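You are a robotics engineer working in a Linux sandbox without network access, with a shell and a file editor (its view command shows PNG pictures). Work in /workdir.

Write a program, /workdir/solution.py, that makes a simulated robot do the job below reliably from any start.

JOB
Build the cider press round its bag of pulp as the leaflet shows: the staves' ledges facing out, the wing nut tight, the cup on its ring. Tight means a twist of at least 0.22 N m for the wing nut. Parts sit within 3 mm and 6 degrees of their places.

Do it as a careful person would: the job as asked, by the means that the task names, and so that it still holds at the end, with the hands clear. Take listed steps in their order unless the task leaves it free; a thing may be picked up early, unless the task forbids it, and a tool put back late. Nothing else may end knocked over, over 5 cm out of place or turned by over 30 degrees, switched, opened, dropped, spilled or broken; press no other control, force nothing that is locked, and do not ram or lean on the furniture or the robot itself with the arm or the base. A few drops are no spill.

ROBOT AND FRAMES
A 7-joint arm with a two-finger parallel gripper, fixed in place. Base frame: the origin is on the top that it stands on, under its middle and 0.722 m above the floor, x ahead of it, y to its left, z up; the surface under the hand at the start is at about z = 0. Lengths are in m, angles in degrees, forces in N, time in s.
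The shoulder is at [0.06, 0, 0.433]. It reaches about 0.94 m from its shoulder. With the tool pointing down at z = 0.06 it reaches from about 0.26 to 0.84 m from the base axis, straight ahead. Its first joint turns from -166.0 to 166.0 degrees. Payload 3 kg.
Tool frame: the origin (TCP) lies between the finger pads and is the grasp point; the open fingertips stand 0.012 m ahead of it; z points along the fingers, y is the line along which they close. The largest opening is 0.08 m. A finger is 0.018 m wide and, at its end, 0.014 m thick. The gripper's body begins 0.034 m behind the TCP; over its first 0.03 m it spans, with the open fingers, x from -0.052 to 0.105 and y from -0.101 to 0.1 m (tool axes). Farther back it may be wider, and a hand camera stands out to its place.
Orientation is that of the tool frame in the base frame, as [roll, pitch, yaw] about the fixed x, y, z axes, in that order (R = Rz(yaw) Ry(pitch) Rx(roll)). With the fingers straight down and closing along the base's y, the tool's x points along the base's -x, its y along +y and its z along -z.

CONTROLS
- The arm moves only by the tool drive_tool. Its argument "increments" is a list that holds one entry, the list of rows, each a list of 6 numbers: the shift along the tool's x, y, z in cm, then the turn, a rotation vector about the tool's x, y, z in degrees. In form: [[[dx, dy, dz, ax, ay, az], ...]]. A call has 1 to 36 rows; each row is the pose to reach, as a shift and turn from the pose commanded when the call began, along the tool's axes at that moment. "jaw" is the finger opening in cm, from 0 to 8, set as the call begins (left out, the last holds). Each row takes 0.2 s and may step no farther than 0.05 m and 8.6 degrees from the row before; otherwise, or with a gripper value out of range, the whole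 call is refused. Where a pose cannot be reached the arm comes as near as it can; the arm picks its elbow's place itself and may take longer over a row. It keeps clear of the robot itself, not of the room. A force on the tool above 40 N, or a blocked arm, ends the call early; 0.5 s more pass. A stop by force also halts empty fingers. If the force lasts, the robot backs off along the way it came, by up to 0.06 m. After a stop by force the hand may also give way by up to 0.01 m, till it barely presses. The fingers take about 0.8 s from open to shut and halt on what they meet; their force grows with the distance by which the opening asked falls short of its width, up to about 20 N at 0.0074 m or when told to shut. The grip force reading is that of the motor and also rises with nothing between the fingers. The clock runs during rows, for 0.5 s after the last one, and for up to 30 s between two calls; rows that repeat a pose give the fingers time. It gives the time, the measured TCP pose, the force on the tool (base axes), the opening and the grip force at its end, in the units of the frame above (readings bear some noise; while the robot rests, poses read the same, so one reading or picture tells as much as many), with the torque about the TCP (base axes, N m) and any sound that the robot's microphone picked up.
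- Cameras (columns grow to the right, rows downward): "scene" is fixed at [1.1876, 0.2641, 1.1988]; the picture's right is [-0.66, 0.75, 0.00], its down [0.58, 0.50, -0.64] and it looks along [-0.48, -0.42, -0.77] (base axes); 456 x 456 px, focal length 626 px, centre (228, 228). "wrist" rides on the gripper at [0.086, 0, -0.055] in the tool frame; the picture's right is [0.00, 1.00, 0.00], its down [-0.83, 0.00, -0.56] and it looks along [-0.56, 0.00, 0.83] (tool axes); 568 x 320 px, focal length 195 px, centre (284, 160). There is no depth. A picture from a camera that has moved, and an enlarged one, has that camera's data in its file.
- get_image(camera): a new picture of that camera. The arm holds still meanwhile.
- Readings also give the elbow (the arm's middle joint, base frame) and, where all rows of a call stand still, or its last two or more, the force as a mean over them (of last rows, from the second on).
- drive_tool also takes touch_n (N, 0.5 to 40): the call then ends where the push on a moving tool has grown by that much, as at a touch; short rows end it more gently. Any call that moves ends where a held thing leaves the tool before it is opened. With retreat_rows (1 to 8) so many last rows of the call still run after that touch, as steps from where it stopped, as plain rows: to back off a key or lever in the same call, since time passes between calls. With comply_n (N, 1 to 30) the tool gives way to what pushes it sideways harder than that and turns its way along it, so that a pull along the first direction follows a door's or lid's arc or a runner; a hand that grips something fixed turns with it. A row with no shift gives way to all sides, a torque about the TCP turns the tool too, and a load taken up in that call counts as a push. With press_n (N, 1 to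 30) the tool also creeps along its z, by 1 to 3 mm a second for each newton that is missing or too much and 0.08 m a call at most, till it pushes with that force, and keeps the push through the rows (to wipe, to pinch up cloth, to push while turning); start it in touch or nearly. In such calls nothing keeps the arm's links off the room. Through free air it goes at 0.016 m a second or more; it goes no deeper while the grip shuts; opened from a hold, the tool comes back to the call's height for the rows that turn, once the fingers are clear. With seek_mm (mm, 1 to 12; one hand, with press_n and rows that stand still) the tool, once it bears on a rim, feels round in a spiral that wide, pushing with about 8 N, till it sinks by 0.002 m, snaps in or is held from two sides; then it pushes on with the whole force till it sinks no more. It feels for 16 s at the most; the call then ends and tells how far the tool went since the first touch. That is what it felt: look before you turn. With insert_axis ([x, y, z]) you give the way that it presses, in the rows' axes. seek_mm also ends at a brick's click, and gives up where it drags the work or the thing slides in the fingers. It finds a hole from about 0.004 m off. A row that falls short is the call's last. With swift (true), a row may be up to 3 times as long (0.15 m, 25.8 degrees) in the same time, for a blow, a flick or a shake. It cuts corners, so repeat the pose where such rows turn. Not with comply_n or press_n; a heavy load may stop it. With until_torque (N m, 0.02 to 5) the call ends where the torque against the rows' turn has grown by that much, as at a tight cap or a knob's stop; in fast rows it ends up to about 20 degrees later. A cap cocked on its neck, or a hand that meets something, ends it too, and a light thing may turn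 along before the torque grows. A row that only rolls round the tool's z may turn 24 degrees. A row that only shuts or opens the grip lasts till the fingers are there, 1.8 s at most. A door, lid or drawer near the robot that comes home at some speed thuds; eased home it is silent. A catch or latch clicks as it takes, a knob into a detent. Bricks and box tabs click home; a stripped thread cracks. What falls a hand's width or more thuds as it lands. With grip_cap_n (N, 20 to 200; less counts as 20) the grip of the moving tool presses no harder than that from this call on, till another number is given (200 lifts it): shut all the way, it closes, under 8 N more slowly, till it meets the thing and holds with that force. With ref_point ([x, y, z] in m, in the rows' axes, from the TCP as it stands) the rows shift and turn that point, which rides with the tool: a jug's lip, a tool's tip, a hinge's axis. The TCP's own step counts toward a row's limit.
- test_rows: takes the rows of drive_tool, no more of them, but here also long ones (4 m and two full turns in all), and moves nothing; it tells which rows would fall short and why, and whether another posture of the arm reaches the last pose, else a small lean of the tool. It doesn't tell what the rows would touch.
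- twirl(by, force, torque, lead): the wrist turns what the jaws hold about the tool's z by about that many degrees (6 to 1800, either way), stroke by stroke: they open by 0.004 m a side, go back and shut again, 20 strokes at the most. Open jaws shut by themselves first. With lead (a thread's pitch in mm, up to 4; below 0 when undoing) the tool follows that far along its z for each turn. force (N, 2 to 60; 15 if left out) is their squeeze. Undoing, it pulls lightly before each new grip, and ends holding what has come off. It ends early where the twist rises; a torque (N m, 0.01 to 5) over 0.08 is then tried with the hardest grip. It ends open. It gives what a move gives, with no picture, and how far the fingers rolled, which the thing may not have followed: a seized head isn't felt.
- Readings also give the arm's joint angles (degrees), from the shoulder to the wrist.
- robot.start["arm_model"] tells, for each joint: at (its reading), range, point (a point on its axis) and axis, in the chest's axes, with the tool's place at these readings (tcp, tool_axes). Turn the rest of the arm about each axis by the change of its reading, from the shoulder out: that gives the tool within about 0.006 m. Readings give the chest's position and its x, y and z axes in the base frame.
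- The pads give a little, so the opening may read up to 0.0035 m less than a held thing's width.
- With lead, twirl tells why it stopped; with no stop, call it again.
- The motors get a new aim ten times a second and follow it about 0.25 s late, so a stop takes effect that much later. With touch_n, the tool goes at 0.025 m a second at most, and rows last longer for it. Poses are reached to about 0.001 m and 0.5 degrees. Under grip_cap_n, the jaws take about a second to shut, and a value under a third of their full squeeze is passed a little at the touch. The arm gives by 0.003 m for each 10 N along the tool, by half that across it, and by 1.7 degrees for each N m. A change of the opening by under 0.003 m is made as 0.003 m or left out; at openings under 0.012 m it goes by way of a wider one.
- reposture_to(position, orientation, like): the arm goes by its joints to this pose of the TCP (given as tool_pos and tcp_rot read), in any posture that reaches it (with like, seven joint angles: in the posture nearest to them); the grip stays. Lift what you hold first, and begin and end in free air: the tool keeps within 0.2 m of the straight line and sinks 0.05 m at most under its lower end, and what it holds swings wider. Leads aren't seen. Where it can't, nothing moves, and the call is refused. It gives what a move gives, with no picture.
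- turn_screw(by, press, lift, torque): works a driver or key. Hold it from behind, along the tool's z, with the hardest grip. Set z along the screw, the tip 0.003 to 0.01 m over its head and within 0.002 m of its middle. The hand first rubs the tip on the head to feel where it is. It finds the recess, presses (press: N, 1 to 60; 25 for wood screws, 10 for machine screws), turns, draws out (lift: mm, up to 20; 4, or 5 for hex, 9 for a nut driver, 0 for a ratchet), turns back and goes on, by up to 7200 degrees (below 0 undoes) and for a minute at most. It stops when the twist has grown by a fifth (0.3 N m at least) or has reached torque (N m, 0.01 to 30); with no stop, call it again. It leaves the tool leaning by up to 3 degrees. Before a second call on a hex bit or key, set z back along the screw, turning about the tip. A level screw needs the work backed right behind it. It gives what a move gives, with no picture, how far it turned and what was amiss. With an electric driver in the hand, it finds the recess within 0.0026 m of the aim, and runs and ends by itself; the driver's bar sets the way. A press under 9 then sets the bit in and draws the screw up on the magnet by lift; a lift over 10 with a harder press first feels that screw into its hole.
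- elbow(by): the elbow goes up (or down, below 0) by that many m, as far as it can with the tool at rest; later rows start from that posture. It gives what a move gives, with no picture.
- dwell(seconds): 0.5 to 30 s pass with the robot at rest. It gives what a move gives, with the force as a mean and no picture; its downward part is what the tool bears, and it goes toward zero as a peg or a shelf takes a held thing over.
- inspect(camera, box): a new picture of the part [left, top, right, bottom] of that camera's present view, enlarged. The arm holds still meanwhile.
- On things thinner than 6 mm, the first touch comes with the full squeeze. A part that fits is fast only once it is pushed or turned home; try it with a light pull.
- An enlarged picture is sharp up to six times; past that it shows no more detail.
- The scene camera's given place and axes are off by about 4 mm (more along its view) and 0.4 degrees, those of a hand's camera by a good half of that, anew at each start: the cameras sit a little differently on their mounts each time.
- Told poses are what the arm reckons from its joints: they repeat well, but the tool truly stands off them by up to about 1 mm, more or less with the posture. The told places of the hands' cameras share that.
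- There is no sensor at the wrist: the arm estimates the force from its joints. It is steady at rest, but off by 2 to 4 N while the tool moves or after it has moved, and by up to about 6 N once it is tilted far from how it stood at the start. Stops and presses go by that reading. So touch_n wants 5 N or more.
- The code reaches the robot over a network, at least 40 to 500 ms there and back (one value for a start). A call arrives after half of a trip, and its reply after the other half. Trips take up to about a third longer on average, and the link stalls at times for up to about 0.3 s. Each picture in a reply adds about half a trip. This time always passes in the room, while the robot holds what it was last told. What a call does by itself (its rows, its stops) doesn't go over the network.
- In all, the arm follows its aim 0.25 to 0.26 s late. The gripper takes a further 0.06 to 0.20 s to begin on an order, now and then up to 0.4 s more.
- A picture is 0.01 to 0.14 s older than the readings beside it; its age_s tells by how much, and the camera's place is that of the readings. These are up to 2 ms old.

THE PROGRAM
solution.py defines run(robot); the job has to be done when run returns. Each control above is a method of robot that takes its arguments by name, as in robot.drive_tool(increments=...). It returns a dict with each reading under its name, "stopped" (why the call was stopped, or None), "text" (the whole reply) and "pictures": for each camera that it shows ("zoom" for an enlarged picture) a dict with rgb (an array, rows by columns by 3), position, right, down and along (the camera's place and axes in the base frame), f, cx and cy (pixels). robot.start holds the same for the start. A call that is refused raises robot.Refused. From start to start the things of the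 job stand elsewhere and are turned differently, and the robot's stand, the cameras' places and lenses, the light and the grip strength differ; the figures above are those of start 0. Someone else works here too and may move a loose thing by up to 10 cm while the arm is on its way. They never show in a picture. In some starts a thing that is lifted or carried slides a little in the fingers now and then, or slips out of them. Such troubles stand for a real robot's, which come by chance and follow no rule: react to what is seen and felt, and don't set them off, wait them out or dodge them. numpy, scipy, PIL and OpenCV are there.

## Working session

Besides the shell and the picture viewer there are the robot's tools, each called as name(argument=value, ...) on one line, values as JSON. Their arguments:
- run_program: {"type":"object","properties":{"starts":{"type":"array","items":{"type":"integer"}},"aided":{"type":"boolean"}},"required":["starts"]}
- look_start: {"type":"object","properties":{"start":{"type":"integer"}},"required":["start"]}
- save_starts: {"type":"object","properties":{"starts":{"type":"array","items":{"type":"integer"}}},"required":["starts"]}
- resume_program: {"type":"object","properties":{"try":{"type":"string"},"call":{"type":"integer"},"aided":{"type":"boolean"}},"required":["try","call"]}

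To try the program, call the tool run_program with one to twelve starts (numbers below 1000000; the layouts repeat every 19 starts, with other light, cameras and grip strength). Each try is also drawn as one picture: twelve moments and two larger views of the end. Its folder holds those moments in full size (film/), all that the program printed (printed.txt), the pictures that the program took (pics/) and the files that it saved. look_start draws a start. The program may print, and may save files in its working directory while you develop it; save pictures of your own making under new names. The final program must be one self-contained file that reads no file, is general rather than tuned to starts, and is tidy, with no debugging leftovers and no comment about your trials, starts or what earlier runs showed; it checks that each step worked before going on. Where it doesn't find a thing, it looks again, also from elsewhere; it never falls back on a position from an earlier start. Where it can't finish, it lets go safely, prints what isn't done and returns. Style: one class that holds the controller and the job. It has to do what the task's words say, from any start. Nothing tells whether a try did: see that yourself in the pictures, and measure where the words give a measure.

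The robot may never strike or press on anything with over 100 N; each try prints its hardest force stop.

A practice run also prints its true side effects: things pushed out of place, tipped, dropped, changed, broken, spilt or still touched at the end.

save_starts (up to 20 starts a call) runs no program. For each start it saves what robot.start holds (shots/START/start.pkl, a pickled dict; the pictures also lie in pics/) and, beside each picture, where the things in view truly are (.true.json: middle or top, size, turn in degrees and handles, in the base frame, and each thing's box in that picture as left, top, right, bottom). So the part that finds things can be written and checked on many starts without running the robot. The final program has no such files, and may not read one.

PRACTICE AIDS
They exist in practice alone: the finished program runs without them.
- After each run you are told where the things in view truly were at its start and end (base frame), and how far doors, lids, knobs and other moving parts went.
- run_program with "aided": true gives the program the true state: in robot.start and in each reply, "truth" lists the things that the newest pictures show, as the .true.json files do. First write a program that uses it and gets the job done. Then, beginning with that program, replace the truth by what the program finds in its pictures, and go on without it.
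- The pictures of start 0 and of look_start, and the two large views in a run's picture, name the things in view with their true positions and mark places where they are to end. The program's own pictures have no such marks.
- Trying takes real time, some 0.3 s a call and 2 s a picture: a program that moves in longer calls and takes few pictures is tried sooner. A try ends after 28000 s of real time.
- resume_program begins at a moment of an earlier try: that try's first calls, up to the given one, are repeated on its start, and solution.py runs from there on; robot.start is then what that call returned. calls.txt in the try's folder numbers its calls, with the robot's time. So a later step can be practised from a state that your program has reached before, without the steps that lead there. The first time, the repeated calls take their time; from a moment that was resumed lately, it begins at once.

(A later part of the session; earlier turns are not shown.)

```bash
cd /workdir; cat dev/p1_geom.py dev/p3_vision.py
```

```text
"""Builds the cider press round its bag of pulp.

The hand camera finds the parts by fitting their known shapes to the edges in its pictures.
Each part is then gripped in a way that the arm reaches and that keeps the hand clear of
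everything else, measured again in the fingers, set down by touch and checked in its place.
Lengths are in metres and angles in degrees, except in the shapes, which are drawn in mm.
"""
from functools import lru_cache
from itertools import product, takewhile
from types import SimpleNamespace as Record

import cv2
import numpy as np
from scipy.linalg import block_diag
from scipy.ndimage import gaussian_filter1d
from scipy.spatial import ConvexHull, cKDTree
from scipy.spatial.transform import Rotation

MM = 0.001
PATCH = 0.012
X, Y, Z = np.eye(3)


# ---------------------------------------------------------------- poses (4 x 4 matrices)

def unit(v):
    v = np.asarray(v, float)
    return v / np.maximum(np.linalg.norm(v, axis=-1, keepdims=True), 1e-12)


def pose(place=(0, 0, 0), axes=None):
    t = np.eye(4)
    t[:3, 3] = place
    if axes is not None:
        t[:3, :3] = axes
    return t


def shift(x=0.0, y=0.0, z=0.0):
    return pose((x, y, z))


def turn(axis, degrees):
    return pose(axes=Rotation.from_rotvec(np.radians(degrees) * np.asarray(axis)).as_matrix())


def inverse(t):
    return np.linalg.inv(t)


def carry(t, points):
    return np.asarray(points) @ t[:3, :3].T + t[:3, 3]


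def twisted(t, twist):
    """The pose shifted by twist[:3] and turned about its own origin by twist[3:] (radians)."""
    return pose(t[:3, 3] + twist[:3], Rotation.from_rotvec(twist[3:]).as_matrix() @ t[:3, :3])


def twist_between(a, b):
    return np.r_[b[:3, 3] - a[:3, 3], Rotation.from_matrix(b[:3, :3] @ a[:3, :3].T).as_rotvec()]


def gap(a, b):
    """Distance and angle between two poses."""
    twist = twist_between(a, b)
    return np.linalg.norm(twist[:3]), np.degrees(np.linalg.norm(twist[3:]))


def angle(u, v):
    return np.degrees(np.arccos(np.clip(np.dot(unit(u), unit(v)), -1, 1)))


def heading(degrees):
    return np.array([np.cos(np.radians(degrees)), np.sin(np.radians(degrees)), 0.0])


def bearing(v):
    return np.degrees(np.arctan2(v[1], v[0]))


# ---------------------------------------------------------------- shapes (unions of convex solids)

def box(x0, x1, y0, y1, z0, z1):
    return np.array(list(product((x0, x1), (y0, y1), (z0, z1))), float)


def lathe(*profile, sides=24, start=0, end=360):
    """Corners of a round solid, or of a sector of it, from (radius, height) pairs."""
    return np.array([r * heading(a) + h * Z for r, h in profile
                     for a in np.linspace(start, end, sides + 1)])


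def tube(inner, outer, z0, z1, sides=36, skip=0):
    step = 360 / sides
    return [lathe((inner, z0), (outer, z0), (inner, z1), (outer, z1), sides=1, start=k * step,
                  end=(k + 1) * step) for k in range(skip, sides - skip)]


def depth_in(shape, points):
    """For each point and solid, how far the point lies outside (below 0: inside) that solid."""
    return np.maximum.reduceat(points @ shape.planes[:, :3].T + shape.planes[:, 3], shape.first, axis=1)


def make_shape(solids, unseen=(), circles=(), piece=6, grain=4, above=-np.inf):
    """Planes, short edge pieces and skin points of solids, the points in patches round fewer marks.

    The unseen solids give no edges; circles (x, z, radius, facing up 1 or down -1) add some.
    """
    planes, first, edges, rims, faces, corners, core = [], [], [], [], [], [], []
    for index, solid in enumerate([*solids, *unseen]):
        solid = np.asarray(solid) * MM
        hull = ConvexHull(solid)
        first.append(len(planes))
        planes.extend(np.unique(hull.equations.round(7), axis=0))
        corners.extend(solid[hull.vertices])
        core.extend(np.concatenate(np.linspace(solid.mean(0) + 0 * solid, solid, 5)[:4]))
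        for i, (face, beside) in enumerate(zip(hull.simplices, hull.neighbors)):
            for k, j in enumerate(beside):
                n1, n2 = hull.equations[[i, j], :3]
                a, b = solid[np.delete(face, k)]
                if j > i and n1 @ n2 < 0.9:
                    rims.extend(np.linspace(a, b, int(2 * np.linalg.norm(b - a) / (grain * MM)) + 2))
                if j > i and n1 @ n2 < 0.9999 and index < len(solids):
                    count = max(1, round(np.linalg.norm(b - a) / (piece * MM)))
                    edges += [(a + (b - a) * (s + 0.5) / count, (b - a) / (2 * count), n1, n2)
                              for s in range(count)]
            a, b, c = solid[face]
            count = int(np.linalg.norm([a - b, b - c, c - a], axis=1).max() / (grain * MM)) + 1
            u, v = np.triu_indices(count + 1)
            faces.extend(a + np.outer(u, b - a) / count + np.outer(count - v, c - a) / count)
    shape = Record(planes=np.array(planes), first=np.array(first), corners=np.array(corners),
                   core=thinned(np.array(core), 4 * MM))
    edges = np.array(edges).reshape(-1, 4, 3)
    for out, other in ((2, 3), (3, 2)):
        out, other = edges[:, out], edges[:, other]
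        inward = unit(out * np.sum(out * other, 1, keepdims=True) - other)
        edges = edges[depth_in(shape, edges[:, 0] + (0.3 * inward + 0.1 * out) * MM).min(1) > 0]
    for x, z, radius, facing in circles:
        count = max(12, round(2 * np.pi * radius / piece))
        edges = np.r_[edges, [(np.array([x, 0, z]) * MM + radius * MM * heading(a),
                               heading(a + 90) * np.pi * radius * MM / count, facing * Z, facing * Z)
                              for a in np.arange(count) * 360 / count]]
    shape.mid, shape.half, shape.n1, shape.n2 = edges.transpose(1, 0, 2)
    creased = np.sum(shape.n1 * shape.n2, 1) < 0.87
    shape.sharp, shape.inward = creased | (shape.n1 == shape.n2).all(1), -(shape.n1 + shape.n2) * creased[:, None]
    shape.skin = np.r_[thinned(np.array(rims), grain * MM / 2), thinned(np.array(faces), grain * MM)]
    sides = np.split(shape.planes, first[1:])
    shape.sides = np.stack([np.resize(side, (max(map(len, sides)), 4)) for side in sides], 1)
    shape.skin = shape.skin[shape.skin[:, 2] > above * MM]
    shape.marks = thinned(shape.skin, PATCH)
    shape.patch = cKDTree(shape.marks).query(shape.skin)[1]
    shape.low, shape.high = shape.corners.min(0), shape.corners.max(0)
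    shape.centre = (shape.low + shape.high) / 2
    shape.radius = np.linalg.norm(shape.corners - shape.centre, axis=1).max()
    return shape


def thinned(points, cell):
    return points[np.unique(np.round(points / cell), axis=0, return_index=True)[1]]


def hidden(shape, at, eye, points):
    """Which of the points the shape, standing at that pose, hides from the eye."""
    back = inverse(at)
    eye, points = carry(back, eye), carry(back, points)
    ray = points - eye
    share = np.clip(ray @ (shape.centre - eye) / np.sum(ray * ray, 1), 0, 1)
    near = np.linalg.norm(eye + ray * share[:, None] - shape.centre, axis=1) < shape.radius
    result = np.zeros(len(points), bool)
    if near.any():
        start = shape.planes[:, :3] @ eye + shape.planes[:, 3] + 0.15 * MM
        rate = ray[near] @ shape.planes[:, :3].T + 1e-12
        cross = -start / rate
        enter = np.maximum.reduceat(np.where(rate < 0, cross, 0), shape.first, axis=1)
        leave = np.minimum.reduceat(np.where(rate > 0, cross, 1), shape.first, axis=1)
        result[near] = (np.maximum(enter, 0) < np.minimum(leave, 1)).any(1)
    return result


def make_clutter(things):
    """The things' skins, kept for quick questions about the room between them."""
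    points, marks = (np.concatenate([carry(t.pose, getattr(t.shape, key)) for t in things]) for key in ("skin", "marks"))
    firsts = np.cumsum([0, *[len(t.shape.marks) for t in things]])
    columns = [np.ascontiguousarray(np.c_[p, np.ones(len(p))].T, np.float32) for p in (points, marks)]
    return Record(tree=cKDTree(marks), points=columns[0], marks=columns[1],
                  patch=np.concatenate([t.shape.patch + first for t, first in zip(things, firsts)]))


def gaps_to(shape, at, columns):
    """How far points (columns of x, y, z, 1) lie outside the shape at that pose."""
    return (np.float32(shape.sides @ inverse(at)) @ columns).max(0).min(0)


def clearance(shape, at, clutter, most=0.02):
    """Free space between the shape at that pose and the clutter; below 0 where they cut into each other."""
    gaps = gaps_to(shape, at, clutter.marks)
    least = min(most, gaps.min())
    if least < -MM:
        return least
    near = np.flatnonzero((gaps < least + PATCH).take(clutter.patch))
    return gaps_to(shape, at, clutter.points[:, near]).min(initial=least)


# ---------------------------------------------------------------- pictures and edge fitting

def leeway(across, up, tilt, yaw):
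    """The twists (columns) by which a pose may be off: across and up in mm, tilt and yaw in degrees."""
    return np.diag(np.r_[np.array([across, across, up]) * MM, np.radians([tilt, tilt, yaw])])


def leeway_in_hand(tool, origin, slide, swivel):
    """The same for a thing between the pads: it can slide along them and swivel between them."""
    axes = tool[:3, :3]
    turns = axes * np.radians([0.5, swivel, 1.0])
    return np.block([[axes * np.array([slide, 0.5, slide]) * MM, np.cross(turns.T, origin - tool[:3, 3]).T],
                     [np.zeros((3, 3)), turns]])


STEADY = leeway(0, 0, 0, 0)
JITTER = leeway(0.3, 0.3, 0.04, 0.04)


def make_view(picture, mount=None):
    """A picture with its camera; mount corrects the camera's told pose."""
    axes = Rotation.from_matrix(np.array([picture[k] for k in ("right", "down", "along")]).T)
    told = pose(picture["position"], axes.as_matrix())
    return Record(told=told, pose=told if mount is None else told @ mount, f=picture["f"],
                  centre=np.array([picture["cx"], picture["cy"]]) - 0.5,
                  size=np.array(picture["rgb"].shape[1::-1]), blockers=[],
                  image=picture["rgb"].astype(np.float32))


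def project(view, points):
    local = (points - view.pose[:3, 3]) @ view.pose[:3, :3]
    return view.centre + view.f * local[..., :2] / np.maximum(local[..., 2:], 1e-3)


def in_frame(view, points, border=3):
    pixels = project(view, points)
    return ((pixels > border) & (pixels < view.size - 1 - border)).all(-1)


def sample(view, points, image=None):
    """Picture values at a two-dimensional array of points."""
    pixels = project(view, points).astype(np.float32)
    return cv2.remap(view.image if image is None else image, pixels, None, cv2.INTER_LINEAR,
                     borderMode=cv2.BORDER_REPLICATE)


def in_sight(view, points, others):
    seen = in_frame(view, points)
    for other in [*others, *view.blockers]:
        if seen.any():
            seen[seen] = ~hidden(other.shape, other.pose, view.pose[:3, 3], points[seen])
    return seen


def showing(shape, eye):
    """Which edge pieces are outlines or creases that face the eye (given in the shape's frame)."""
    face1, face2 = (np.sum(n * (shape.mid - eye), 1) < 0 for n in (shape.n1, shape.n2))
    return (face1 != face2) | (shape.sharp & face1)


def edge_profiles(view, thing, others, reach, steps=41):
    """For each visible edge piece, how edge-like the picture is within reach across it."""
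    shape, eye = thing.shape, view.pose[:3, 3]
    mid, half = carry(thing.pose, shape.mid + thing.bevel * shape.inward), shape.half @ thing.pose[:3, :3].T
    across = np.cross(half, unit(mid - eye))
    keep = showing(shape, carry(inverse(thing.pose), eye)) & (np.linalg.norm(across, axis=1) > 0.4 * MM)
    keep[keep] = in_sight(view, mid[keep], [thing, *others])
    if not keep.any():
        return None
    mid, half, length = mid[keep], half[keep], 2 * np.linalg.norm(across[keep], axis=1)
    across = unit(across[keep])
    pixel = np.median((mid - eye) @ view.pose[:3, 2]) / view.f
    offsets = np.linspace(-reach, reach, steps)
    step = offsets[1] - offsets[0]
    image = cv2.GaussianBlur(view.image, None, 0.6 * step / pixel) if step > pixel else view.image
    lines = mid[:, None] + offsets[:, None] * across[:, None]
    strip = np.mean([sample(view, lines + s * half[:, None], image) for s in np.linspace(-0.8, 0.8, 5)], 0)
    width = max(0.7 * pixel / step, 0.8)
    level = gaussian_filter1d(strip, 6 * width, axis=1, mode="nearest")
    level = 0.5 * level + 0.5 * level.mean(2, keepdims=True) + 12
    slope = np.linalg.norm(gaussian_filter1d(strip, width, axis=1, order=1, mode="nearest") / level, axis=2) * width
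    return Record(view=view, index=np.flatnonzero(keep), mid=mid, across=across, pixel=pixel, slope=slope,
                  strength=slope / (slope + 0.03), reach=reach, step=step, weight=np.minimum(length / (6 * MM), 1))


def edge_peaks(edges, most=4):
    """Offsets and strengths of the strongest edges found across each piece."""
    before, at, after = edges.slope[:, :-2], edges.slope[:, 1:-1], edges.slope[:, 2:]
    peak = (at >= before) & (at > after)
    fraction = 0.5 * (before - after) / np.minimum(before - 2 * at + after, -1e-9)
    offset = (np.arange(1, at.shape[1] + 1) + fraction * peak) * edges.step - edges.reach
    strength = edges.strength[:, 1:-1] * peak
    best = np.argsort(-strength, axis=1)[:, :most]
    return np.take_along_axis(offset, best, 1), np.take_along_axis(strength, best, 1)


def lever(edges, origin):
    """How a twist about the origin moves each edge piece across itself."""
    return np.c_[edges.across, np.cross(edges.mid - origin, edges.across)]


def search_pose(thing, views, others, spread, rng):
    """Moves the thing, within about its spread, to where its edges agree best."""
    corners = thing.shape.corners @ thing.pose[:3, :3].T
    swept = np.linalg.norm(spread[:3].T + np.cross(spread[3:].T, corners[:, None]), axis=2).max()
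    found = [e for e in (edge_profiles(v, thing, others, np.clip(2.6 * swept, 3 * MM, 25 * MM), 61) for v in views) if e]
    if not found:
        return
    levers = np.concatenate([lever(e, thing.pose[:3, 3]) for e in found]) @ spread / found[0].step
    merit = np.concatenate([(e.strength - gaussian_filter1d(e.strength, max(8, 3 * e.pixel / e.step), axis=1))
                            * e.weight[:, None] for e in found])
    merit[:, [0, -1]] = 0
    chosen = rng.permutation(len(merit))[:400]
    levers, merit, rows = levers[chosen], merit[chosen], np.arange(len(chosen))
    tries = np.r_[np.zeros((1, 6)), rng.normal(size=(2000, 6))]
    for blur in (2.5, 1.8, 1.2, 0.8, 0.6):
        columns = np.clip(np.rint(tries @ levers.T + 30), 0, 60).astype(int)
        score = gaussian_filter1d(merit, blur, axis=1)[rows, columns].mean(1)
        best = tries[np.argsort(0.001 * np.sum(tries ** 2, 1) - score)[:20]]
        tries = np.r_[best, np.repeat(best, 30, 0) + rng.normal(size=(600, 6)) * blur / 12]
    thing.pose = twisted(thing.pose, spread @ best[0])


def settle_poses(things, spreads, views, others, reach, mount_spread=STEADY, view_spread=STEADY):
    """Least-squares fit of the things' edges to the nearest ones in the pictures.

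    Each thing may move by about its spread, and its rounded edges may show a little inside its shape.
    The camera's common error (which is returned) and each picture's own are fitted too.
    """
    found, blocks = [], []
    for (i, thing), (k, view) in product(enumerate(things), enumerate(views)):
        e = edge_profiles(view, thing, [t for t in [*things, *others] if t is not thing], reach)
        if e:
            own = -lever(e, view.pose[:3, 3]) @ np.kron(np.eye(2), view.pose[:3, :3])
            shrink = np.sum(thing.shape.inward[e.index] @ thing.pose[:3, :3].T * e.across, 1)
            blocks.append(np.c_[own, np.kron(np.eye(len(things))[i], lever(e, thing.pose[:3, 3])),
                                np.kron(np.eye(len(views))[k], own), np.outer(shrink, np.eye(len(things))[i])])
            found.append(e)
    if not found:
        return np.zeros(6)
    scale = block_diag(mount_spread, *spreads, *[view_spread] * len(views), 0.2 * MM * np.eye(len(things)))
    levers = np.concatenate(blocks) @ scale
    offsets, strengths = (np.concatenate(p) for p in zip(*map(edge_peaks, found)))
    noise = np.concatenate([np.full(len(e.mid), 0.15 * MM + 0.3 * e.pixel) for e in found])
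    weight = np.concatenate([e.weight for e in found]) / (2 * noise) ** 2
    rows, x = np.arange(len(levers)), np.zeros(len(scale))
    for share in (0.5, 0.4, 0.3, 0.2, 0.15, 0.1):
        width = np.maximum(share * reach, 1.5 * noise)[:, None]
        likely = strengths ** 2 * np.exp(-0.5 * ((offsets - (levers @ x)[:, None]) / width) ** 2)
        best = likely.argmax(1)
        weighted = levers.T * weight * likely[rows, best]
        x = np.linalg.solve(weighted @ levers + np.eye(len(x)), weighted @ offsets[rows, best])
    changes = scale @ x
    for thing, twist, bevel in zip(things, changes[6:-len(things)].reshape(-1, 6), changes[-len(things):]):
        thing.pose, thing.bevel = twisted(thing.pose, twist), np.clip(thing.bevel + bevel, 0, 0.6 * MM)
    return changes[:6]


def edge_support(thing, views, others):
    """How well (0 to 1) the pictures bear out all of the thing's visible edges, and their count."""
    hits, seen = np.zeros((2, len(thing.shape.mid)))
    for view in views:
        pixel = np.linalg.norm(thing.pose[:3, 3] - view.pose[:3, 3]) / view.f
        e = edge_profiles(view, thing, others, 2 * MM + 2 * pixel, 21)
        if e:
            offset, strength = edge_peaks(e)
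            clear = np.minimum(2 * strength / (3 - 2 * strength), 1) ** 2
            hits[e.index] += e.weight * (clear * np.exp(-0.5 * (offset / (0.5 * MM + 0.5 * e.pixel)) ** 2)).max(1)
            seen[e.index] += e.weight
    return (np.maximum(hits / (seen + 1e-9), 0.02) ** 0.2 @ seen / (seen.sum() + 1)) ** 5, seen.sum()


def refit(thing, views, others, spread, rng):
    """Fits the thing to the pictures that show it and notes how well they bear it out."""
    middle = carry(thing.pose, thing.shape.centre)
    views = sorted((v for v in views if in_frame(v, carry(thing.pose, thing.shape.marks)).mean() > 0.15),
                   key=lambda v: np.linalg.norm(v.pose[:3, 3] - middle) / v.f)[:7]
    others = [t for t in others if t is not thing]
    pixel = np.mean([np.linalg.norm(v.pose[:3, 3] - middle) / v.f for v in views] or [0])
    if np.abs(spread[:3]).max() > 1.6 * MM:
        search_pose(thing, views, others, spread, rng)
    for reach in (2 * MM + 1.5 * pixel, 1 * MM + pixel):
        settle_poses([thing], [spread], views, others, reach, view_spread=JITTER)
    thing.support, thing.evidence = edge_support(thing, views, others)
    return thing
```

```bash
cd /workdir; cat dev/p4_shapes.py dev/p4b_grips.py dev/p5_find.py
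```

```text
# ---------------------------------------------------------------- the things, drawn in mm

def around(solids, count):
    return [carry(turn(Z, 360 * k / count), solid) for k in range(count) for solid in solids]


def stand_shape():
    socket = [box(68, 71, -20, 20, 65, 83), box(50.7, 53.4, -16.7, 16.7, 65, 83),
              box(53.4, 68, 16.7, 20, 65, 83), box(53.4, 68, -20, -16.7, 65, 83)]
    spout = [box(80, 106, -12.1, 12.1, 61.5, 65), box(84, 106, 9.2, 12.1, 65, 73), box(84, 106, -12.1, -9.2, 65, 73)]
    return make_shape([box(-95, 150, -88, 88, 0, 15.8), lathe((86.2, 58), (86.2, 65), sides=48),
                       *tube(82.1, 86.2, 65, 76.2, 48, skip=1), *spout, *around(socket, 8)],
                      [lathe((62, 15), (62, 58)), lathe((46, 65), (50, 80), (50, 139), (45, 147)),
                       lathe((6, 147), (6, 219), (4, 222), sides=12)], circles=[(117, 18.3, 28.5, 1)])


def mat_shape():
    """The green mat with the rack and the leaflet that stand on it."""
    ribs = [box(162 + 66 * k, 203 + 66 * k, y - 3.3, y + 3.3, 9, 25) for k in range(4) for y in (136, 157.4, 204, 225.4)]
    leaflet = [(x, y, z) for x in (-410, 11) for y, z in ((-62, 13), (-218, 285), (-221, 283), (-65, 9))]
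    easel = [(x, y, z) for x in (-410, 11) for y, z in ((-70, 9), (-259, 9), (-215, 270))]
    return make_shape([box(-469, 469, -259, 259, 0, 9), *ribs, leaflet], [easel], piece=12, grain=7, above=11)


def stave_shape():
    tongue = [(x, y, z) for y in (-15.9, 15.9)
              for x, z in ((-6.5, 83), (1.7, 83), (1.7, 101), (-0.8, 105), (-5.2, 105), (-6.5, 103.5))]
    return make_shape([box(-6.5, 6.5, -15.9, 15.9, 0, 83), np.array(tongue)], grain=3)


def nut_shape():
    wing = [carry(shift(z=16.5) @ turn(Y, 90), lathe((5.6, 14), (5.6, 48), sides=16)),
            carry(shift(54, 0, 16.5), lathe((4.2, -9), (9, -4), (9, 4), (4.2, 9), sides=16))]
    return make_shape([lathe((15, 0), (15, 26)), *around(wing, 2)],
                      circles=[(0, 26, 6.3, 1), (0, 0, 6.3, -1)], piece=5)


SHAPES = {
    "mat": mat_shape(),
    "stand": stand_shape(),
    "stave": stave_shape(),
    "hoop": make_shape([*tube(65.3, 68.5, 0, 16, 48), *around([box(68.5, 90, -7, 7, 0, 16)], 2)]),
    "half plate": make_shape([lathe((51.2, 0), (51.2, 11), sides=20, start=-82.2, end=82.2),
                              box(19, 33, -35.5, 35.5, 11, 28)]),
    "block": make_shape([box(-43, 43, -10, 10, 0, 20)]),
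    "disc": make_shape([lathe((28, 0), (28, 12))], circles=[(0, 12, 6.9, 1), (0, 0, 6.9, -1)]),
    "wing nut": nut_shape(),
    "cup": make_shape([lathe((24, 1.3), (26.1, 33.6)), lathe((26.8, 33.6), (26.8, 36.6))], [lathe((22, 0), (22, 1.3))],
                      circles=[(0, 36.5, 23.1, 1)]),
    "pedestal": make_shape([], [box(-200, 147, -122, 222, 58, 100), lathe((100, 0), (100, 58)),
                                carry(shift(-165, 180), lathe((45, 100), (35, 1200), sides=12))], grain=8),
}


MAT_SIZE = np.array([0.938, 0.518])
MAT_HEIGHT = 0.009
TRAY = np.r_[lathe((88, 60), (88, 80)), [(0, 0, 222)]] * MM


def make_thing(name, at):
    return Record(name=name, shape=SHAPES[name], pose=at, bevel=0.1 * MM, seat=None, lost=False)


def corners_of(thing):
    return carry(thing.pose, thing.shape.corners)


def middle_of(thing):
    return carry(thing.pose, thing.shape.centre)


def fingers(opening):
    inner = opening / 2
    return around([box(-9, 9, inner, inner + 14, -7, 12),
                   np.r_[box(-9, 9, inner + 2, inner + 14, -7, -7), box(-10.5, 10.5, inner + 2, inner + 27, -35, -24)]], 2)


@lru_cache(maxsize=None)
def finger_shape(opening):
    """What the fingers hide from the hand's camera, with some margin."""
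    return make_shape([], [(solid[:, None] + box(-1.5, 1.5, -0.5, 0.5, -1.5, 1.5)).reshape(-1, 3)
                           for solid in fingers(opening)], grain=25)


@lru_cache(maxsize=None)
def hand_shape(opening, sweep=0):
    """The hand in the tool frame, its fingers that many mm apart, with the room that it sweeps in backing off."""
    body = np.r_[box(-18, 18, -96, 96, -33, -33), box(-21, 21, -105, 105, -45, -45), box(-32, 32, -105, 105, -112, -100)]
    camera = np.array([(92 + x, y, -63 + z) for y in (-16, 16) for x, z in ((20, -3), (3, 20), (-20, 3), (-3, -20))])
    bracket = np.r_[box(20, 20, -9, 9, -100, -86), box(85, 85, -9, 9, -74, -58)]
    flange = np.r_[lathe((48, -155), (48, -108), sides=10), box(-27, 27, -96, -96, -155, -108)]
    solids = [*fingers(opening), body, box(-53, -30, -17, 17, -80, -42), camera, bracket, flange]
    return make_shape([], [np.r_[solid, solid - sweep * Z] for solid in solids], grain=200)


# Balls that cover the hand on its way: centre in the tool frame (mm), radius (mm).
HAND_BALLS = np.array([*[(0, y, -2, 24) for y in (-40, -14, 14, 40)],
                       *[(0, y, z, 36) for y in (-80, -40, 0, 40, 80) for z in (-52, -92)],
                       (-38, 0, -62, 30), (92, 0, -63, 25), (55, 0, -80, 22), (0, -55, -130, 52)]) * MM
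CAMERA = shift(0.0856, 0, -0.0537) @ turn(Y, -34.2) @ turn(Z, 90)
SIGHT = pose(CAMERA[:3, 3]) @ turn(Y, -19)
ROLLS = np.arange(-204.0, 116.0, 6.0)
EASY_POSTURE = np.array([0, -10, 0, 105, 0, 75, 0])
JOINT_WEIGHTS = np.array([1, 1, 0.7, 0.8, 0.5, 0.5, 0.25])
WRIST_SIZE = np.array([568, 320])


# ---------------------------------------------------------------- grips and places, in mm

PAD_POINTS = np.array([(x, 0, z) for x in np.arange(-7.5, 8) for z in np.arange(-6, 11.5)])
ALL_ROUND, FROM_ABOVE = range(-180, 180, 10), range(-60, 61, 10)
ROUND = ("disc", "cup")


def pinches(frame, width, faces, xs, zs, tilts, final=()):
    """Grips that close along the frame's y on faces (x0, x1, z0, z1), with the TCP at each x and z.

    The hand leans by the tilt toward the frame's x. Only at the final tilts may it put a part in its seat.
    """
    grips, faces = [], np.array(faces)[:, None]
    frame = pose(frame[:3, 3] * MM, frame[:3, :3])
    for tilt, roll in product(tilts, (0, 180)):
        axes = turn(Y, tilt) @ turn(X, 180) @ turn(Z, roll)
        for x, z in product(xs, zs):
            pad = (carry(axes, PAD_POINTS) + (x, 0, z))[:, [0, 2]]
            contact = pad[((pad >= faces[..., [0, 2]]) & (pad < faces[..., [1, 3]])).all(2).any(0)]
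            firmness = np.linalg.norm(contact.std(0)) if len(contact) > 5 else 0
            if firmness > 2 and len(contact) > 7 * min(np.ptp(faces[0, 0, :2]), 7):
                grips.append(Record(pose=frame @ shift(x * MM, 0, z * MM) @ axes, width=width * MM,
                                    contact=carry(frame, MM * np.insert(contact.mean(0), 1, 0)),
                                    final=tilt in final, clear=None, cost=(7 / firmness) ** 2 / (1 + (width > 45))))
    return grips


def round_pinches(width, height, zs, yaws, final=()):
    return [grip for yaw in yaws for grip in pinches(turn(Z, yaw), width, [(-0.5, 0.5, 0, height)], [0], zs, FROM_ABOVE, final)]


@lru_cache(maxsize=None)
def grips_for(name):
    """All grips on a part, the firmest and best balanced first."""
    if name == "stave":
        side, back = [(-6.5, 6.5, 0, 83), (-6.5, 1.7, 83, 103)], [(-15.9, 15.9, 0, 83)]
        grips = [*pinches(np.eye(4), 31.8, side, (-2, 1.5, 7), (90, 97), FROM_ABOVE, range(0, 51)),
                 *pinches(np.eye(4), 31.8, side, (8.5, 10, 11.5), (72, 78), range(0, 61, 10), range(0, 51)),
                 *pinches(np.eye(4), 31.8, side, (-9.5, -7, 0, 7, 9.5), (70, 50, 25), ALL_ROUND, range(0, 51)),
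                 *pinches(shift(-2.4) @ turn(Z, 90), 8.2, [(-15.9, 15.9, 83, 101)], (-8, 0, 8), (97, 101), ALL_ROUND),
                 *pinches(turn(Z, 90), 13, back, (-10, 0, 10), (70, 50, 25), ALL_ROUND)]
    elif name == "hoop":
        grips = [*[grip for yaw in (0, 180) for grip in
                   pinches(turn(Z, yaw), 14, [(68.5, 90, 0, 16)], (80, 83), (14, 17), FROM_ABOVE, range(-30, 31))],
                 *[grip for yaw in (30, 60, 90, 120, 150) for side in (0, 180) for grip in
                   pinches(turn(Z, yaw + side) @ shift(66.9) @ turn(Z, 90), 5.0, [(-9, 9, 0, 16)], [0], (14, 17), (-20, 0, 20))]]
    elif name == "half plate":
        rib, across = [(-35.5, 35.5, 11, 28)], shift(26) @ turn(Z, 90)
        grips = [*pinches(across, 14, rib, (-22, -20, 20, 22), (30, 31.5, 33, 34.5), FROM_ABOVE, FROM_ABOVE),
                 *pinches(across, 14, rib, (-28, 0, 28), (25, 28), FROM_ABOVE),
                 *pinches(shift(26), 71, [(-7, 7, 11, 28)], [0], (27, 30), FROM_ABOVE)]
    elif name == "block":
        grips = pinches(np.eye(4), 20, [(-43, 43, 0, 20)], (-34, -26, -20, 0, 20, 26, 34), (15, 18, 21), FROM_ABOVE, FROM_ABOVE)
    elif name == "disc":
        grips = round_pinches(56, 12, (13.5, 15, 16.5), range(0, 180, 20), range(-40, 41))
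    elif name == "cup":
        grips = round_pinches(52, 36, (26, 32, 38), range(0, 180, 20), FROM_ABOVE)
        for yaw, tilt in product(range(0, 360, 20), range(-25, 26, 5)):
            wall = turn(Z, yaw) @ shift(23.5) @ turn(Z, 90)
            for grip in pinches(wall, 5.6, [(-9, 9, 0, 36)], [tilt / 8], [37], [tilt], [tilt]):
                grips.append(grip)
                grip.cost, grip.clear = grip.cost + 4, True
    else:
        grips = [*round_pinches(30, 26, [20], [0], [0]), *round_pinches(30, 26, [16], [0]), *round_pinches(30, 26, (16, 20), (-25, 25))]
    middle = SHAPES[name].core.mean(0)
    for grip in grips:
        grip.cost += np.linalg.norm(grip.contact - middle) / 0.05
    return sorted(grips, key=lambda grip: grip.cost)


@lru_cache(maxsize=None)
def lone_part(name):
    return make_clutter([make_thing(name, np.eye(4))])


def clears_part(name, grip):
    """Whether the hand can come into that grip without meeting the part itself."""
    if grip.clear is None:
        hand = hand_shape(round(grip.width / MM) + 5, 60)
        grip.clear = clearance(hand, grip.pose, lone_part(name)) > 0.8 * MM
    return grip.clear


def seat(name, yaw, place, symmetry, *ways):
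    """Where a part belongs in the stand's frame, and the ways there as offsets from that place."""
    def at(offset):
        return turn(Z, yaw) @ pose(np.add(place, offset) * MM)

    return Record(name=name, pose=at(0), ways=[[at(offset) for offset in [*way, 0]] for way in ways],
                  twins=[turn(Z, a) for a in range(0, 360, symmetry)])


LEAFLET = [
    *[seat("stave", yaw, (60.7, 0, 65.5), 360, [(3, 0, 112), (0, 0, 22)], [(22, 0, 45), (0, 0, 22)])
      for yaw in (0, 90, 180, 270, 45, 135, 225, 315)],
    seat("hoop", 0, (0, 0, 148.5), 180, [(0, 0, 90), (0, 0, 28)]),
    *[seat("half plate", yaw, (0.8, 0, 146.5), 360, [(4, 0, 60), (0.4, 0, 29)]) for yaw in (0, 180)],
    *[seat("block", yaw, (0, 19, 174), 180, [(0, 4, 55), (0, 0, 8)]) for yaw in (0, 180)],
    seat("disc", 0, (0, 0, 194), 20, [(0, 0, 60), (0, 0, 33)]),
    seat("wing nut", 0, (0, 0, 216), 30, [(0, 0, 44), (0, 0, 11)]),
    seat("cup", 0, (117, 0, 18.5), 5, *[[far * heading(side) + 70 * Z, near * heading(side) + 3.5 * Z, 3.5 * Z]
                                        for near, far, sides in ((32, 45, (0, -30, 30)), (34, 60, (-55, 55)), (46, 78, (-77, 77)))
                                        for side in sides]),
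]


def site(at, ways=None, seat=None, stations=None):
    """A pose at which a part lies or is to lie, with what is known of how the hand can serve it there."""
    return Record(pose=at, ways=ways, seat=seat, stations={} if stations is None else stations)


def squared(at):
    """The attitude, turned by the least that brings one of its axes upright."""
    up = at[:3, np.abs(at[2, :3]).argmax()]
    return pose(axes=Rotation.align_vectors([Z * np.sign(up[2])], [up])[0].as_matrix() @ at[:3, :3])


def presses(name, at, count, rng):
    """Ways to press on a part's top and so drag it: tool pose, opening and whether it can turn the part.

    First come those with both fingertips far apart, then that many by chance with one.
    """
    corners = SHAPES[name].corners
    heights = carry(squared(at), corners)[:, 2]
    top = carry(at, corners[heights > heights.max() - MM])
    middle, axes = top.mean(0), np.linalg.svd(top - top.mean(0))[2][:2]
    size = np.ptp(top @ axes.T, axis=0)
    for tilt, yaw in product(range(-40, 41, 10), () if name in ROUND else (90, 270)):
        attitude = turn(Z, bearing(axes[0]) + yaw) @ turn(Y, tilt) @ turn(X, 180)
        yield pose(middle) @ attitude @ shift(-0.009 * np.sign(tilt), 0, -0.012), np.clip(size[0] - 0.036, 0.012, 0.05), True
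    for opening in rng.choice([0, 0.04, 0.08], count):
        attitude = turn(heading(rng.uniform(0, 360)), rng.uniform(0, 45)) @ turn(Z, rng.uniform(0, 360)) @ turn(X, 180)
        tips = carry(attitude, hand_shape(round(opening / MM)).corners)
        tips = tips[tips[:, 2] < tips[:, 2].min() + 0.0003]
        place = middle + (rng.uniform(-1, 1, 2) * np.clip(size / 2 - 0.007, 0, 0.014 if name in ROUND else 0.03)) @ axes
        yield pose(place - tips.mean(0)) @ attitude, opening, False


def misfit(stand, seat, at):
    """Distance and angle by which a part at that pose is off its seat; the nut may be anywhere on its thread."""
    off = inverse(stand @ seat.pose) @ at
    slip = carry(off, SHAPES[seat.name].centre) - SHAPES[seat.name].centre
    distance = np.linalg.norm(slip * (1, 1, 0.05 if seat.name == "wing nut" else 0.7))
    return distance, angle(off[:3, 2], Z) if len(seat.twins) > 2 else min(gap(off, twin)[1] for twin in seat.twins)


# ---------------------------------------------------------------- finding things

CELL = 0.0025
PAD = 64
LEVEL = MAT_HEIGHT / 2
UPRIGHT, FLAT, ON_EDGE = np.eye(4), turn(Y, -90), turn(X, 90)

# For each part: how many there are, and its rests as (attitude, span and step of its turn).
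PARTS = {
    "stand": (1, [(UPRIGHT, 360, 4)]),
    "hoop": (1, [(UPRIGHT, 180, 5)]),
    "half plate": (2, [(UPRIGHT, 360, 6)]),
    "wing nut": (1, [(UPRIGHT, 180, 5)]),
    "cup": (1, [(UPRIGHT, 1, 1)]),
    "disc": (1, [(UPRIGHT, 1, 1)]),
    "block": (2, [(UPRIGHT, 180, 6)]),
    "stave": (8, [(UPRIGHT, 360, 15), (FLAT, 180, 5), (ON_EDGE, 180, 5)]),
}


def is_green(rgb):
    red, green, blue = np.moveaxis(rgb + 8, -1, 0)
    return (green > 0.91 * red) & (green > 1.16 * blue)


def lattice(frame, half_x, half_y, cell):
    """Points of a level grid round the frame's origin."""
    xs, ys = np.meshgrid(np.arange(-half_x, half_x, cell), np.arange(-half_y, half_y, cell))
    return carry(frame, np.stack([xs, ys, 0 * xs], -1))


def ground(mat, points, border=0.0):
    """Height of the table or the mat under the points."""
    return MAT_HEIGHT * (np.abs(carry(inverse(mat.pose), points)[..., :2]) < MAT_SIZE / 2 + border).all(-1)


def guess_mat(views):
    """The level pose at which the mat covers most of the green in the pictures."""
    best = (-np.inf, None)
    for yaw in np.arange(0, 180, 1.5):
        cells = lattice(shift(0.3, 0, MAT_HEIGHT) @ turn(Z, yaw), 1.0, 1.0, 0.01)
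        if yaw == 0:
            seen = np.array([in_frame(v, cells) for v in views])
            green = np.sum([is_green(sample(v, cells)) for v in views] * seen, 0) / (seen.sum(0) + 0.5)
            green, corner = np.maximum(green - 0.3, -0.05).astype(np.float32), cells[0, 0, :2]
        turned = cv2.remap(green, ((cells[..., :2] - corner) / 0.01).astype(np.float32), None, cv2.INTER_LINEAR)
        cover = cv2.blur(turned, tuple(np.rint(MAT_SIZE / 0.01).astype(int)), borderType=cv2.BORDER_CONSTANT)
        if cover.max() > best[0]:
            best = (cover.max(), pose(cells.reshape(-1, 3)[cover.argmax()] * (X + Y)) @ turn(Z, yaw))
    return best[1]


def edge_field(views, cells, height):
    """The edges on which the pictures agree in a level plane: two parts for level ones, one for upright ones."""
    rows, columns = cells.shape[:2]
    plane = np.c_[cells[0, 1] - cells[0, 0], cells[1, 0] - cells[0, 0], cells[0, 0] + height * Z]
    total, count = np.zeros((rows, columns, 3), np.float32), np.ones((rows, columns, 1), np.float32)
    for view in views:
        lens = np.array([[view.f, 0, view.centre[0]], [0, view.f, view.centre[1]], [0, 0, 1]])
        warp = lens @ view.pose[:3, :3].T @ (plane - np.outer(view.pose[:3, 3], Z))
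        flat, seen = (cv2.warpPerspective(image, warp, (columns, rows), flags=cv2.INTER_LINEAR | cv2.WARP_INVERSE_MAP)
                      for image in (cv2.GaussianBlur(view.image, None, 0.7), np.ones(view.size[::-1], np.uint8)))
        seen = cv2.erode(seen, np.ones((5, 5)))
        x, y, w, h = cv2.boundingRect(seen)
        if w:
            part = np.s_[y:y + h, x:x + w]
            level = 8 * (cv2.blur(flat[part], (7, 7)) + 20)
            gx, gy = (cv2.Sobel(flat[part], -1, *order) / level for order in ((1, 0), (0, 1)))
            a, b = (cv2.transform(g, np.ones((1, 3))) for g in (gy * gy - gx * gx, -2 * gx * gy))
            size = np.sqrt(cv2.magnitude(a, b)) + 1e-6
            under = np.float32((view.pose[:3, 3] - cells[0, 0]) @ plane[:, :2] / CELL ** 2)
            u, v = np.arange(x, x + w, dtype="f") - under[0], np.arange(y, y + h, dtype="f")[:, None] - under[1]
            upright = (a * (u * u - v * v) + b * 2 * u * v) / (u * u + v * v + 100)
            total[part] += cv2.merge([a, b, upright]) * (seen[part] / (size * (size + 0.06)))[..., None]
            count[part] += seen[part][..., None]
    return (total / count).astype(np.float16)


def resting(shape, attitude):
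    """The pose in which the shape, so turned, rests on z = 0 with its middle over the origin."""
    corners = carry(attitude, shape.corners)
    return shift(*-(corners.min(0) + corners.max(0))[:2] / 2, -corners[:, 2].min()) @ attitude


def outline(shape, rest):
    """Edge pieces of a resting shape that show from above: place, direction and weight."""
    mid, along = carry(rest, shape.mid), unit(shape.half @ rest[:3, :3].T)
    eyes = [0.45 * Z + 0.2 * heading(a) for a in range(20, 380, 45)]
    share = np.mean([showing(shape, carry(inverse(rest), eye)) & ~hidden(shape, rest, eye, mid) for eye in eyes], 0)
    keep = np.random.default_rng(0).permutation(np.flatnonzero(share > 0.3))[:90]
    weight = share * np.linalg.norm(shape.half, axis=1) * (1 - 0.3 * np.abs(along[:, 2]))
    return mid[keep], along[keep], weight[keep] / weight[keep].sum()


def propose(name, rests, planes, cells, most):
    """Poses at which the part's outline agrees best with the edge planes, the best first."""
    shape, proposals = SHAPES[name], []
    across = bearing(cells[0, 1] - cells[0, 0])
    rows, columns = cells.shape[:2]
    for attitude, span, step in rests:
        rest = resting(shape, attitude)
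        mid, along, weight = outline(shape, rest)
        best, best_yaw = np.zeros((rows, columns), np.float32), np.zeros((rows, columns))
        for yaw in range(0, span, step):
            offsets = np.rint(carry(turn(Z, yaw), mid) / [CELL, CELL, LEVEL]).astype(int) + [PAD, PAD, 0]
            sectors = np.where(np.abs(along[:, 2]) > 0.7, 12, np.rint((bearing(along.T) + yaw) / 15) % 12).astype(int)
            score = np.zeros((rows, columns), np.float32)
            for (x, y, level), sector, w in zip(offsets, sectors, weight.astype(np.float32)):
                score += w * planes(level, sector)[y:y + rows, x:x + columns]
            best_yaw[score > best] = yaw
            best = np.maximum(best, score)
        peaks = np.argwhere((best == cv2.dilate(best, np.ones((9, 9)))) & (best > 0))
        peaks = peaks[np.argsort(-best[tuple(peaks.T)])[:most]]
        for r, c in peaks:
            proposals.append(((best[r, c] - best[tuple(peaks[-1])]) / 255,
                              pose(cells[r, c]) @ turn(Z, across + best_yaw[r, c]) @ rest))
    return sorted(proposals, key=lambda proposal: -proposal[0])


def edge_planes(views, cells, mat):
    """A function that gives the edge strengths at a level over the ground, in one of 12 directions or upright."""
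    on_mat = ground(mat, cells)[..., None] > 0
    field = lru_cache(maxsize=None)(lambda level: edge_field(views, cells, level * LEVEL))

    @lru_cache(maxsize=None)
    def planes(level, sector):
        edges = np.where(on_mat, field(level + 2), field(level)) @ np.float32(heading(30 * sector) if sector < 12 else Z)
        return np.pad((255 * np.clip(edges, 0, 1) ** 0.7).astype(np.uint8), PAD)

    return planes


def overlap(a, b):
    """Whether two things would take up the same room."""
    for one, other in ((a, b), (b, a)):
        points = carry(inverse(other.pose) @ one.pose, one.shape.core)
        points = points[((points > other.shape.low) & (points < other.shape.high)).all(1) & (other.name != "mat" or points[:, 2] > 0.012)]
        if np.sum(depth_in(other.shape, points).min(1, initial=0.0) < -MM) > 0.04 * min(len(a.shape.core), len(b.shape.core)):
            return True
    return False


def on_brink(thing, mat):
    """Whether the thing lies over the mat's edge or the rack, where it may be tilted."""
    corners = carry(thing.pose, thing.shape.corners)
    rack = (np.abs(carry(inverse(mat.pose), corners)[:, :2] - (0.28, 0.18)) < (0.13, 0.06)).all(1)
    return rack.any() or ground(mat, corners, 0.003).max() > ground(mat, corners, -0.003).min()


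def likenesses(thing):
    """The thing, and the ways round that a stave can be mistaken for."""
    if thing.name != "stave":
        return [thing]
    flips = [Z] if abs(thing.pose[2, 2]) > 0.7 else [X, Y, Z]
    middle = pose(thing.shape.centre)
    return [thing, *[make_thing("stave", thing.pose @ middle @ turn(axis, 180) @ inverse(middle)) for axis in flips]]


def sinking(thing, mat):
    """How far the thing reaches into the ground."""
    points = carry(thing.pose, thing.shape.skin)
    return (ground(mat, points, -0.002) - points[:, 2]).max()


def grounded(thing, mat):
    """Takes the small errors of tilt and height out of the fit of a part that rests on the ground."""
    at = pose(middle_of(thing)) @ squared(thing.pose) @ pose(-thing.shape.centre)
    if np.linalg.norm(carry(at, thing.shape.corners) - corners_of(thing), axis=1).max() > 0.002:
        at = thing.pose
    lift = sinking(make_thing(thing.name, at), mat)
    if abs(lift) < 0.003 and thing.name != "stand":
        thing.pose = shift(z=lift) @ at
    return thing


def examine(guess, views, known, mat, rng, bias=1.0):
    """The best fit of a part that was proposed at about that pose; another way round must beat it by the bias."""
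    best = refit(make_thing(guess.name, guess.pose), views, known, leeway(2.5, 0.7, 0.3, 5), rng)
    if on_brink(guess, mat) or best.support < SURE:
        tilted = refit(make_thing(guess.name, guess.pose), views, known, leeway(4, 5, 7, 6), rng)
        best = tilted if tilted.support > 1.1 * best.support else best
    if best.support > 0.3 and best.name == "stave":
        fits = [refit(t, views, known, leeway(1.5, 1, 1.5, 3), rng) for t in likenesses(best)]
        log_likeness(fits, views)
        best = max(fits, key=lambda t: t.support * (bias if t is best else 1))
    return grounded(best, mat)


def find_parts(wanted, views, cells, known, mat, rng):
    """Finds, over the cells, as many as it can of the wanted parts (name: count)."""
    planes, found = edge_planes(views, cells, mat), []
    for name, count in wanted.items():
        taken, fits = [*known, *found], []
        for score, at in propose(name, PARTS[name][1], planes, cells, 30):
            thing = make_thing(name, shift(z=ground(mat, carry(at, SHAPES[name].centre))) @ at)
            enough = len(best_apart(fits, count, SURE)) == count
            if len(fits) > 2 * count + 5 or (enough and score < fits[-1].score - 0.03):
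                break
            if not any(overlap(thing, t) for t in taken):
                fits.append(examine(thing, views, taken, mat, rng))
                fits[-1].score = fits[-2].score if enough else score
        chosen = best_apart([t for t in fits if not any(overlap(t, other) for other in taken)], count, LIKELY)
        log(name, [round(t.support, 2) for t in chosen], [(round(t.support, 2), any(overlap(t,c) for c in chosen)) for t in fits if not any(t is c for c in chosen)])
        found += chosen
    return found


def best_apart(fits, count, least):
    """The best borne out of the fits, no two of them in one place."""
    chosen = []
    for thing in sorted(fits, key=lambda t: -t.support):
        if len(chosen) < count and thing.support > least and not any(overlap(thing, t) for t in chosen):
            chosen.append(thing)
    return chosen

SURE, LIKELY = 0.6, 0.42
```

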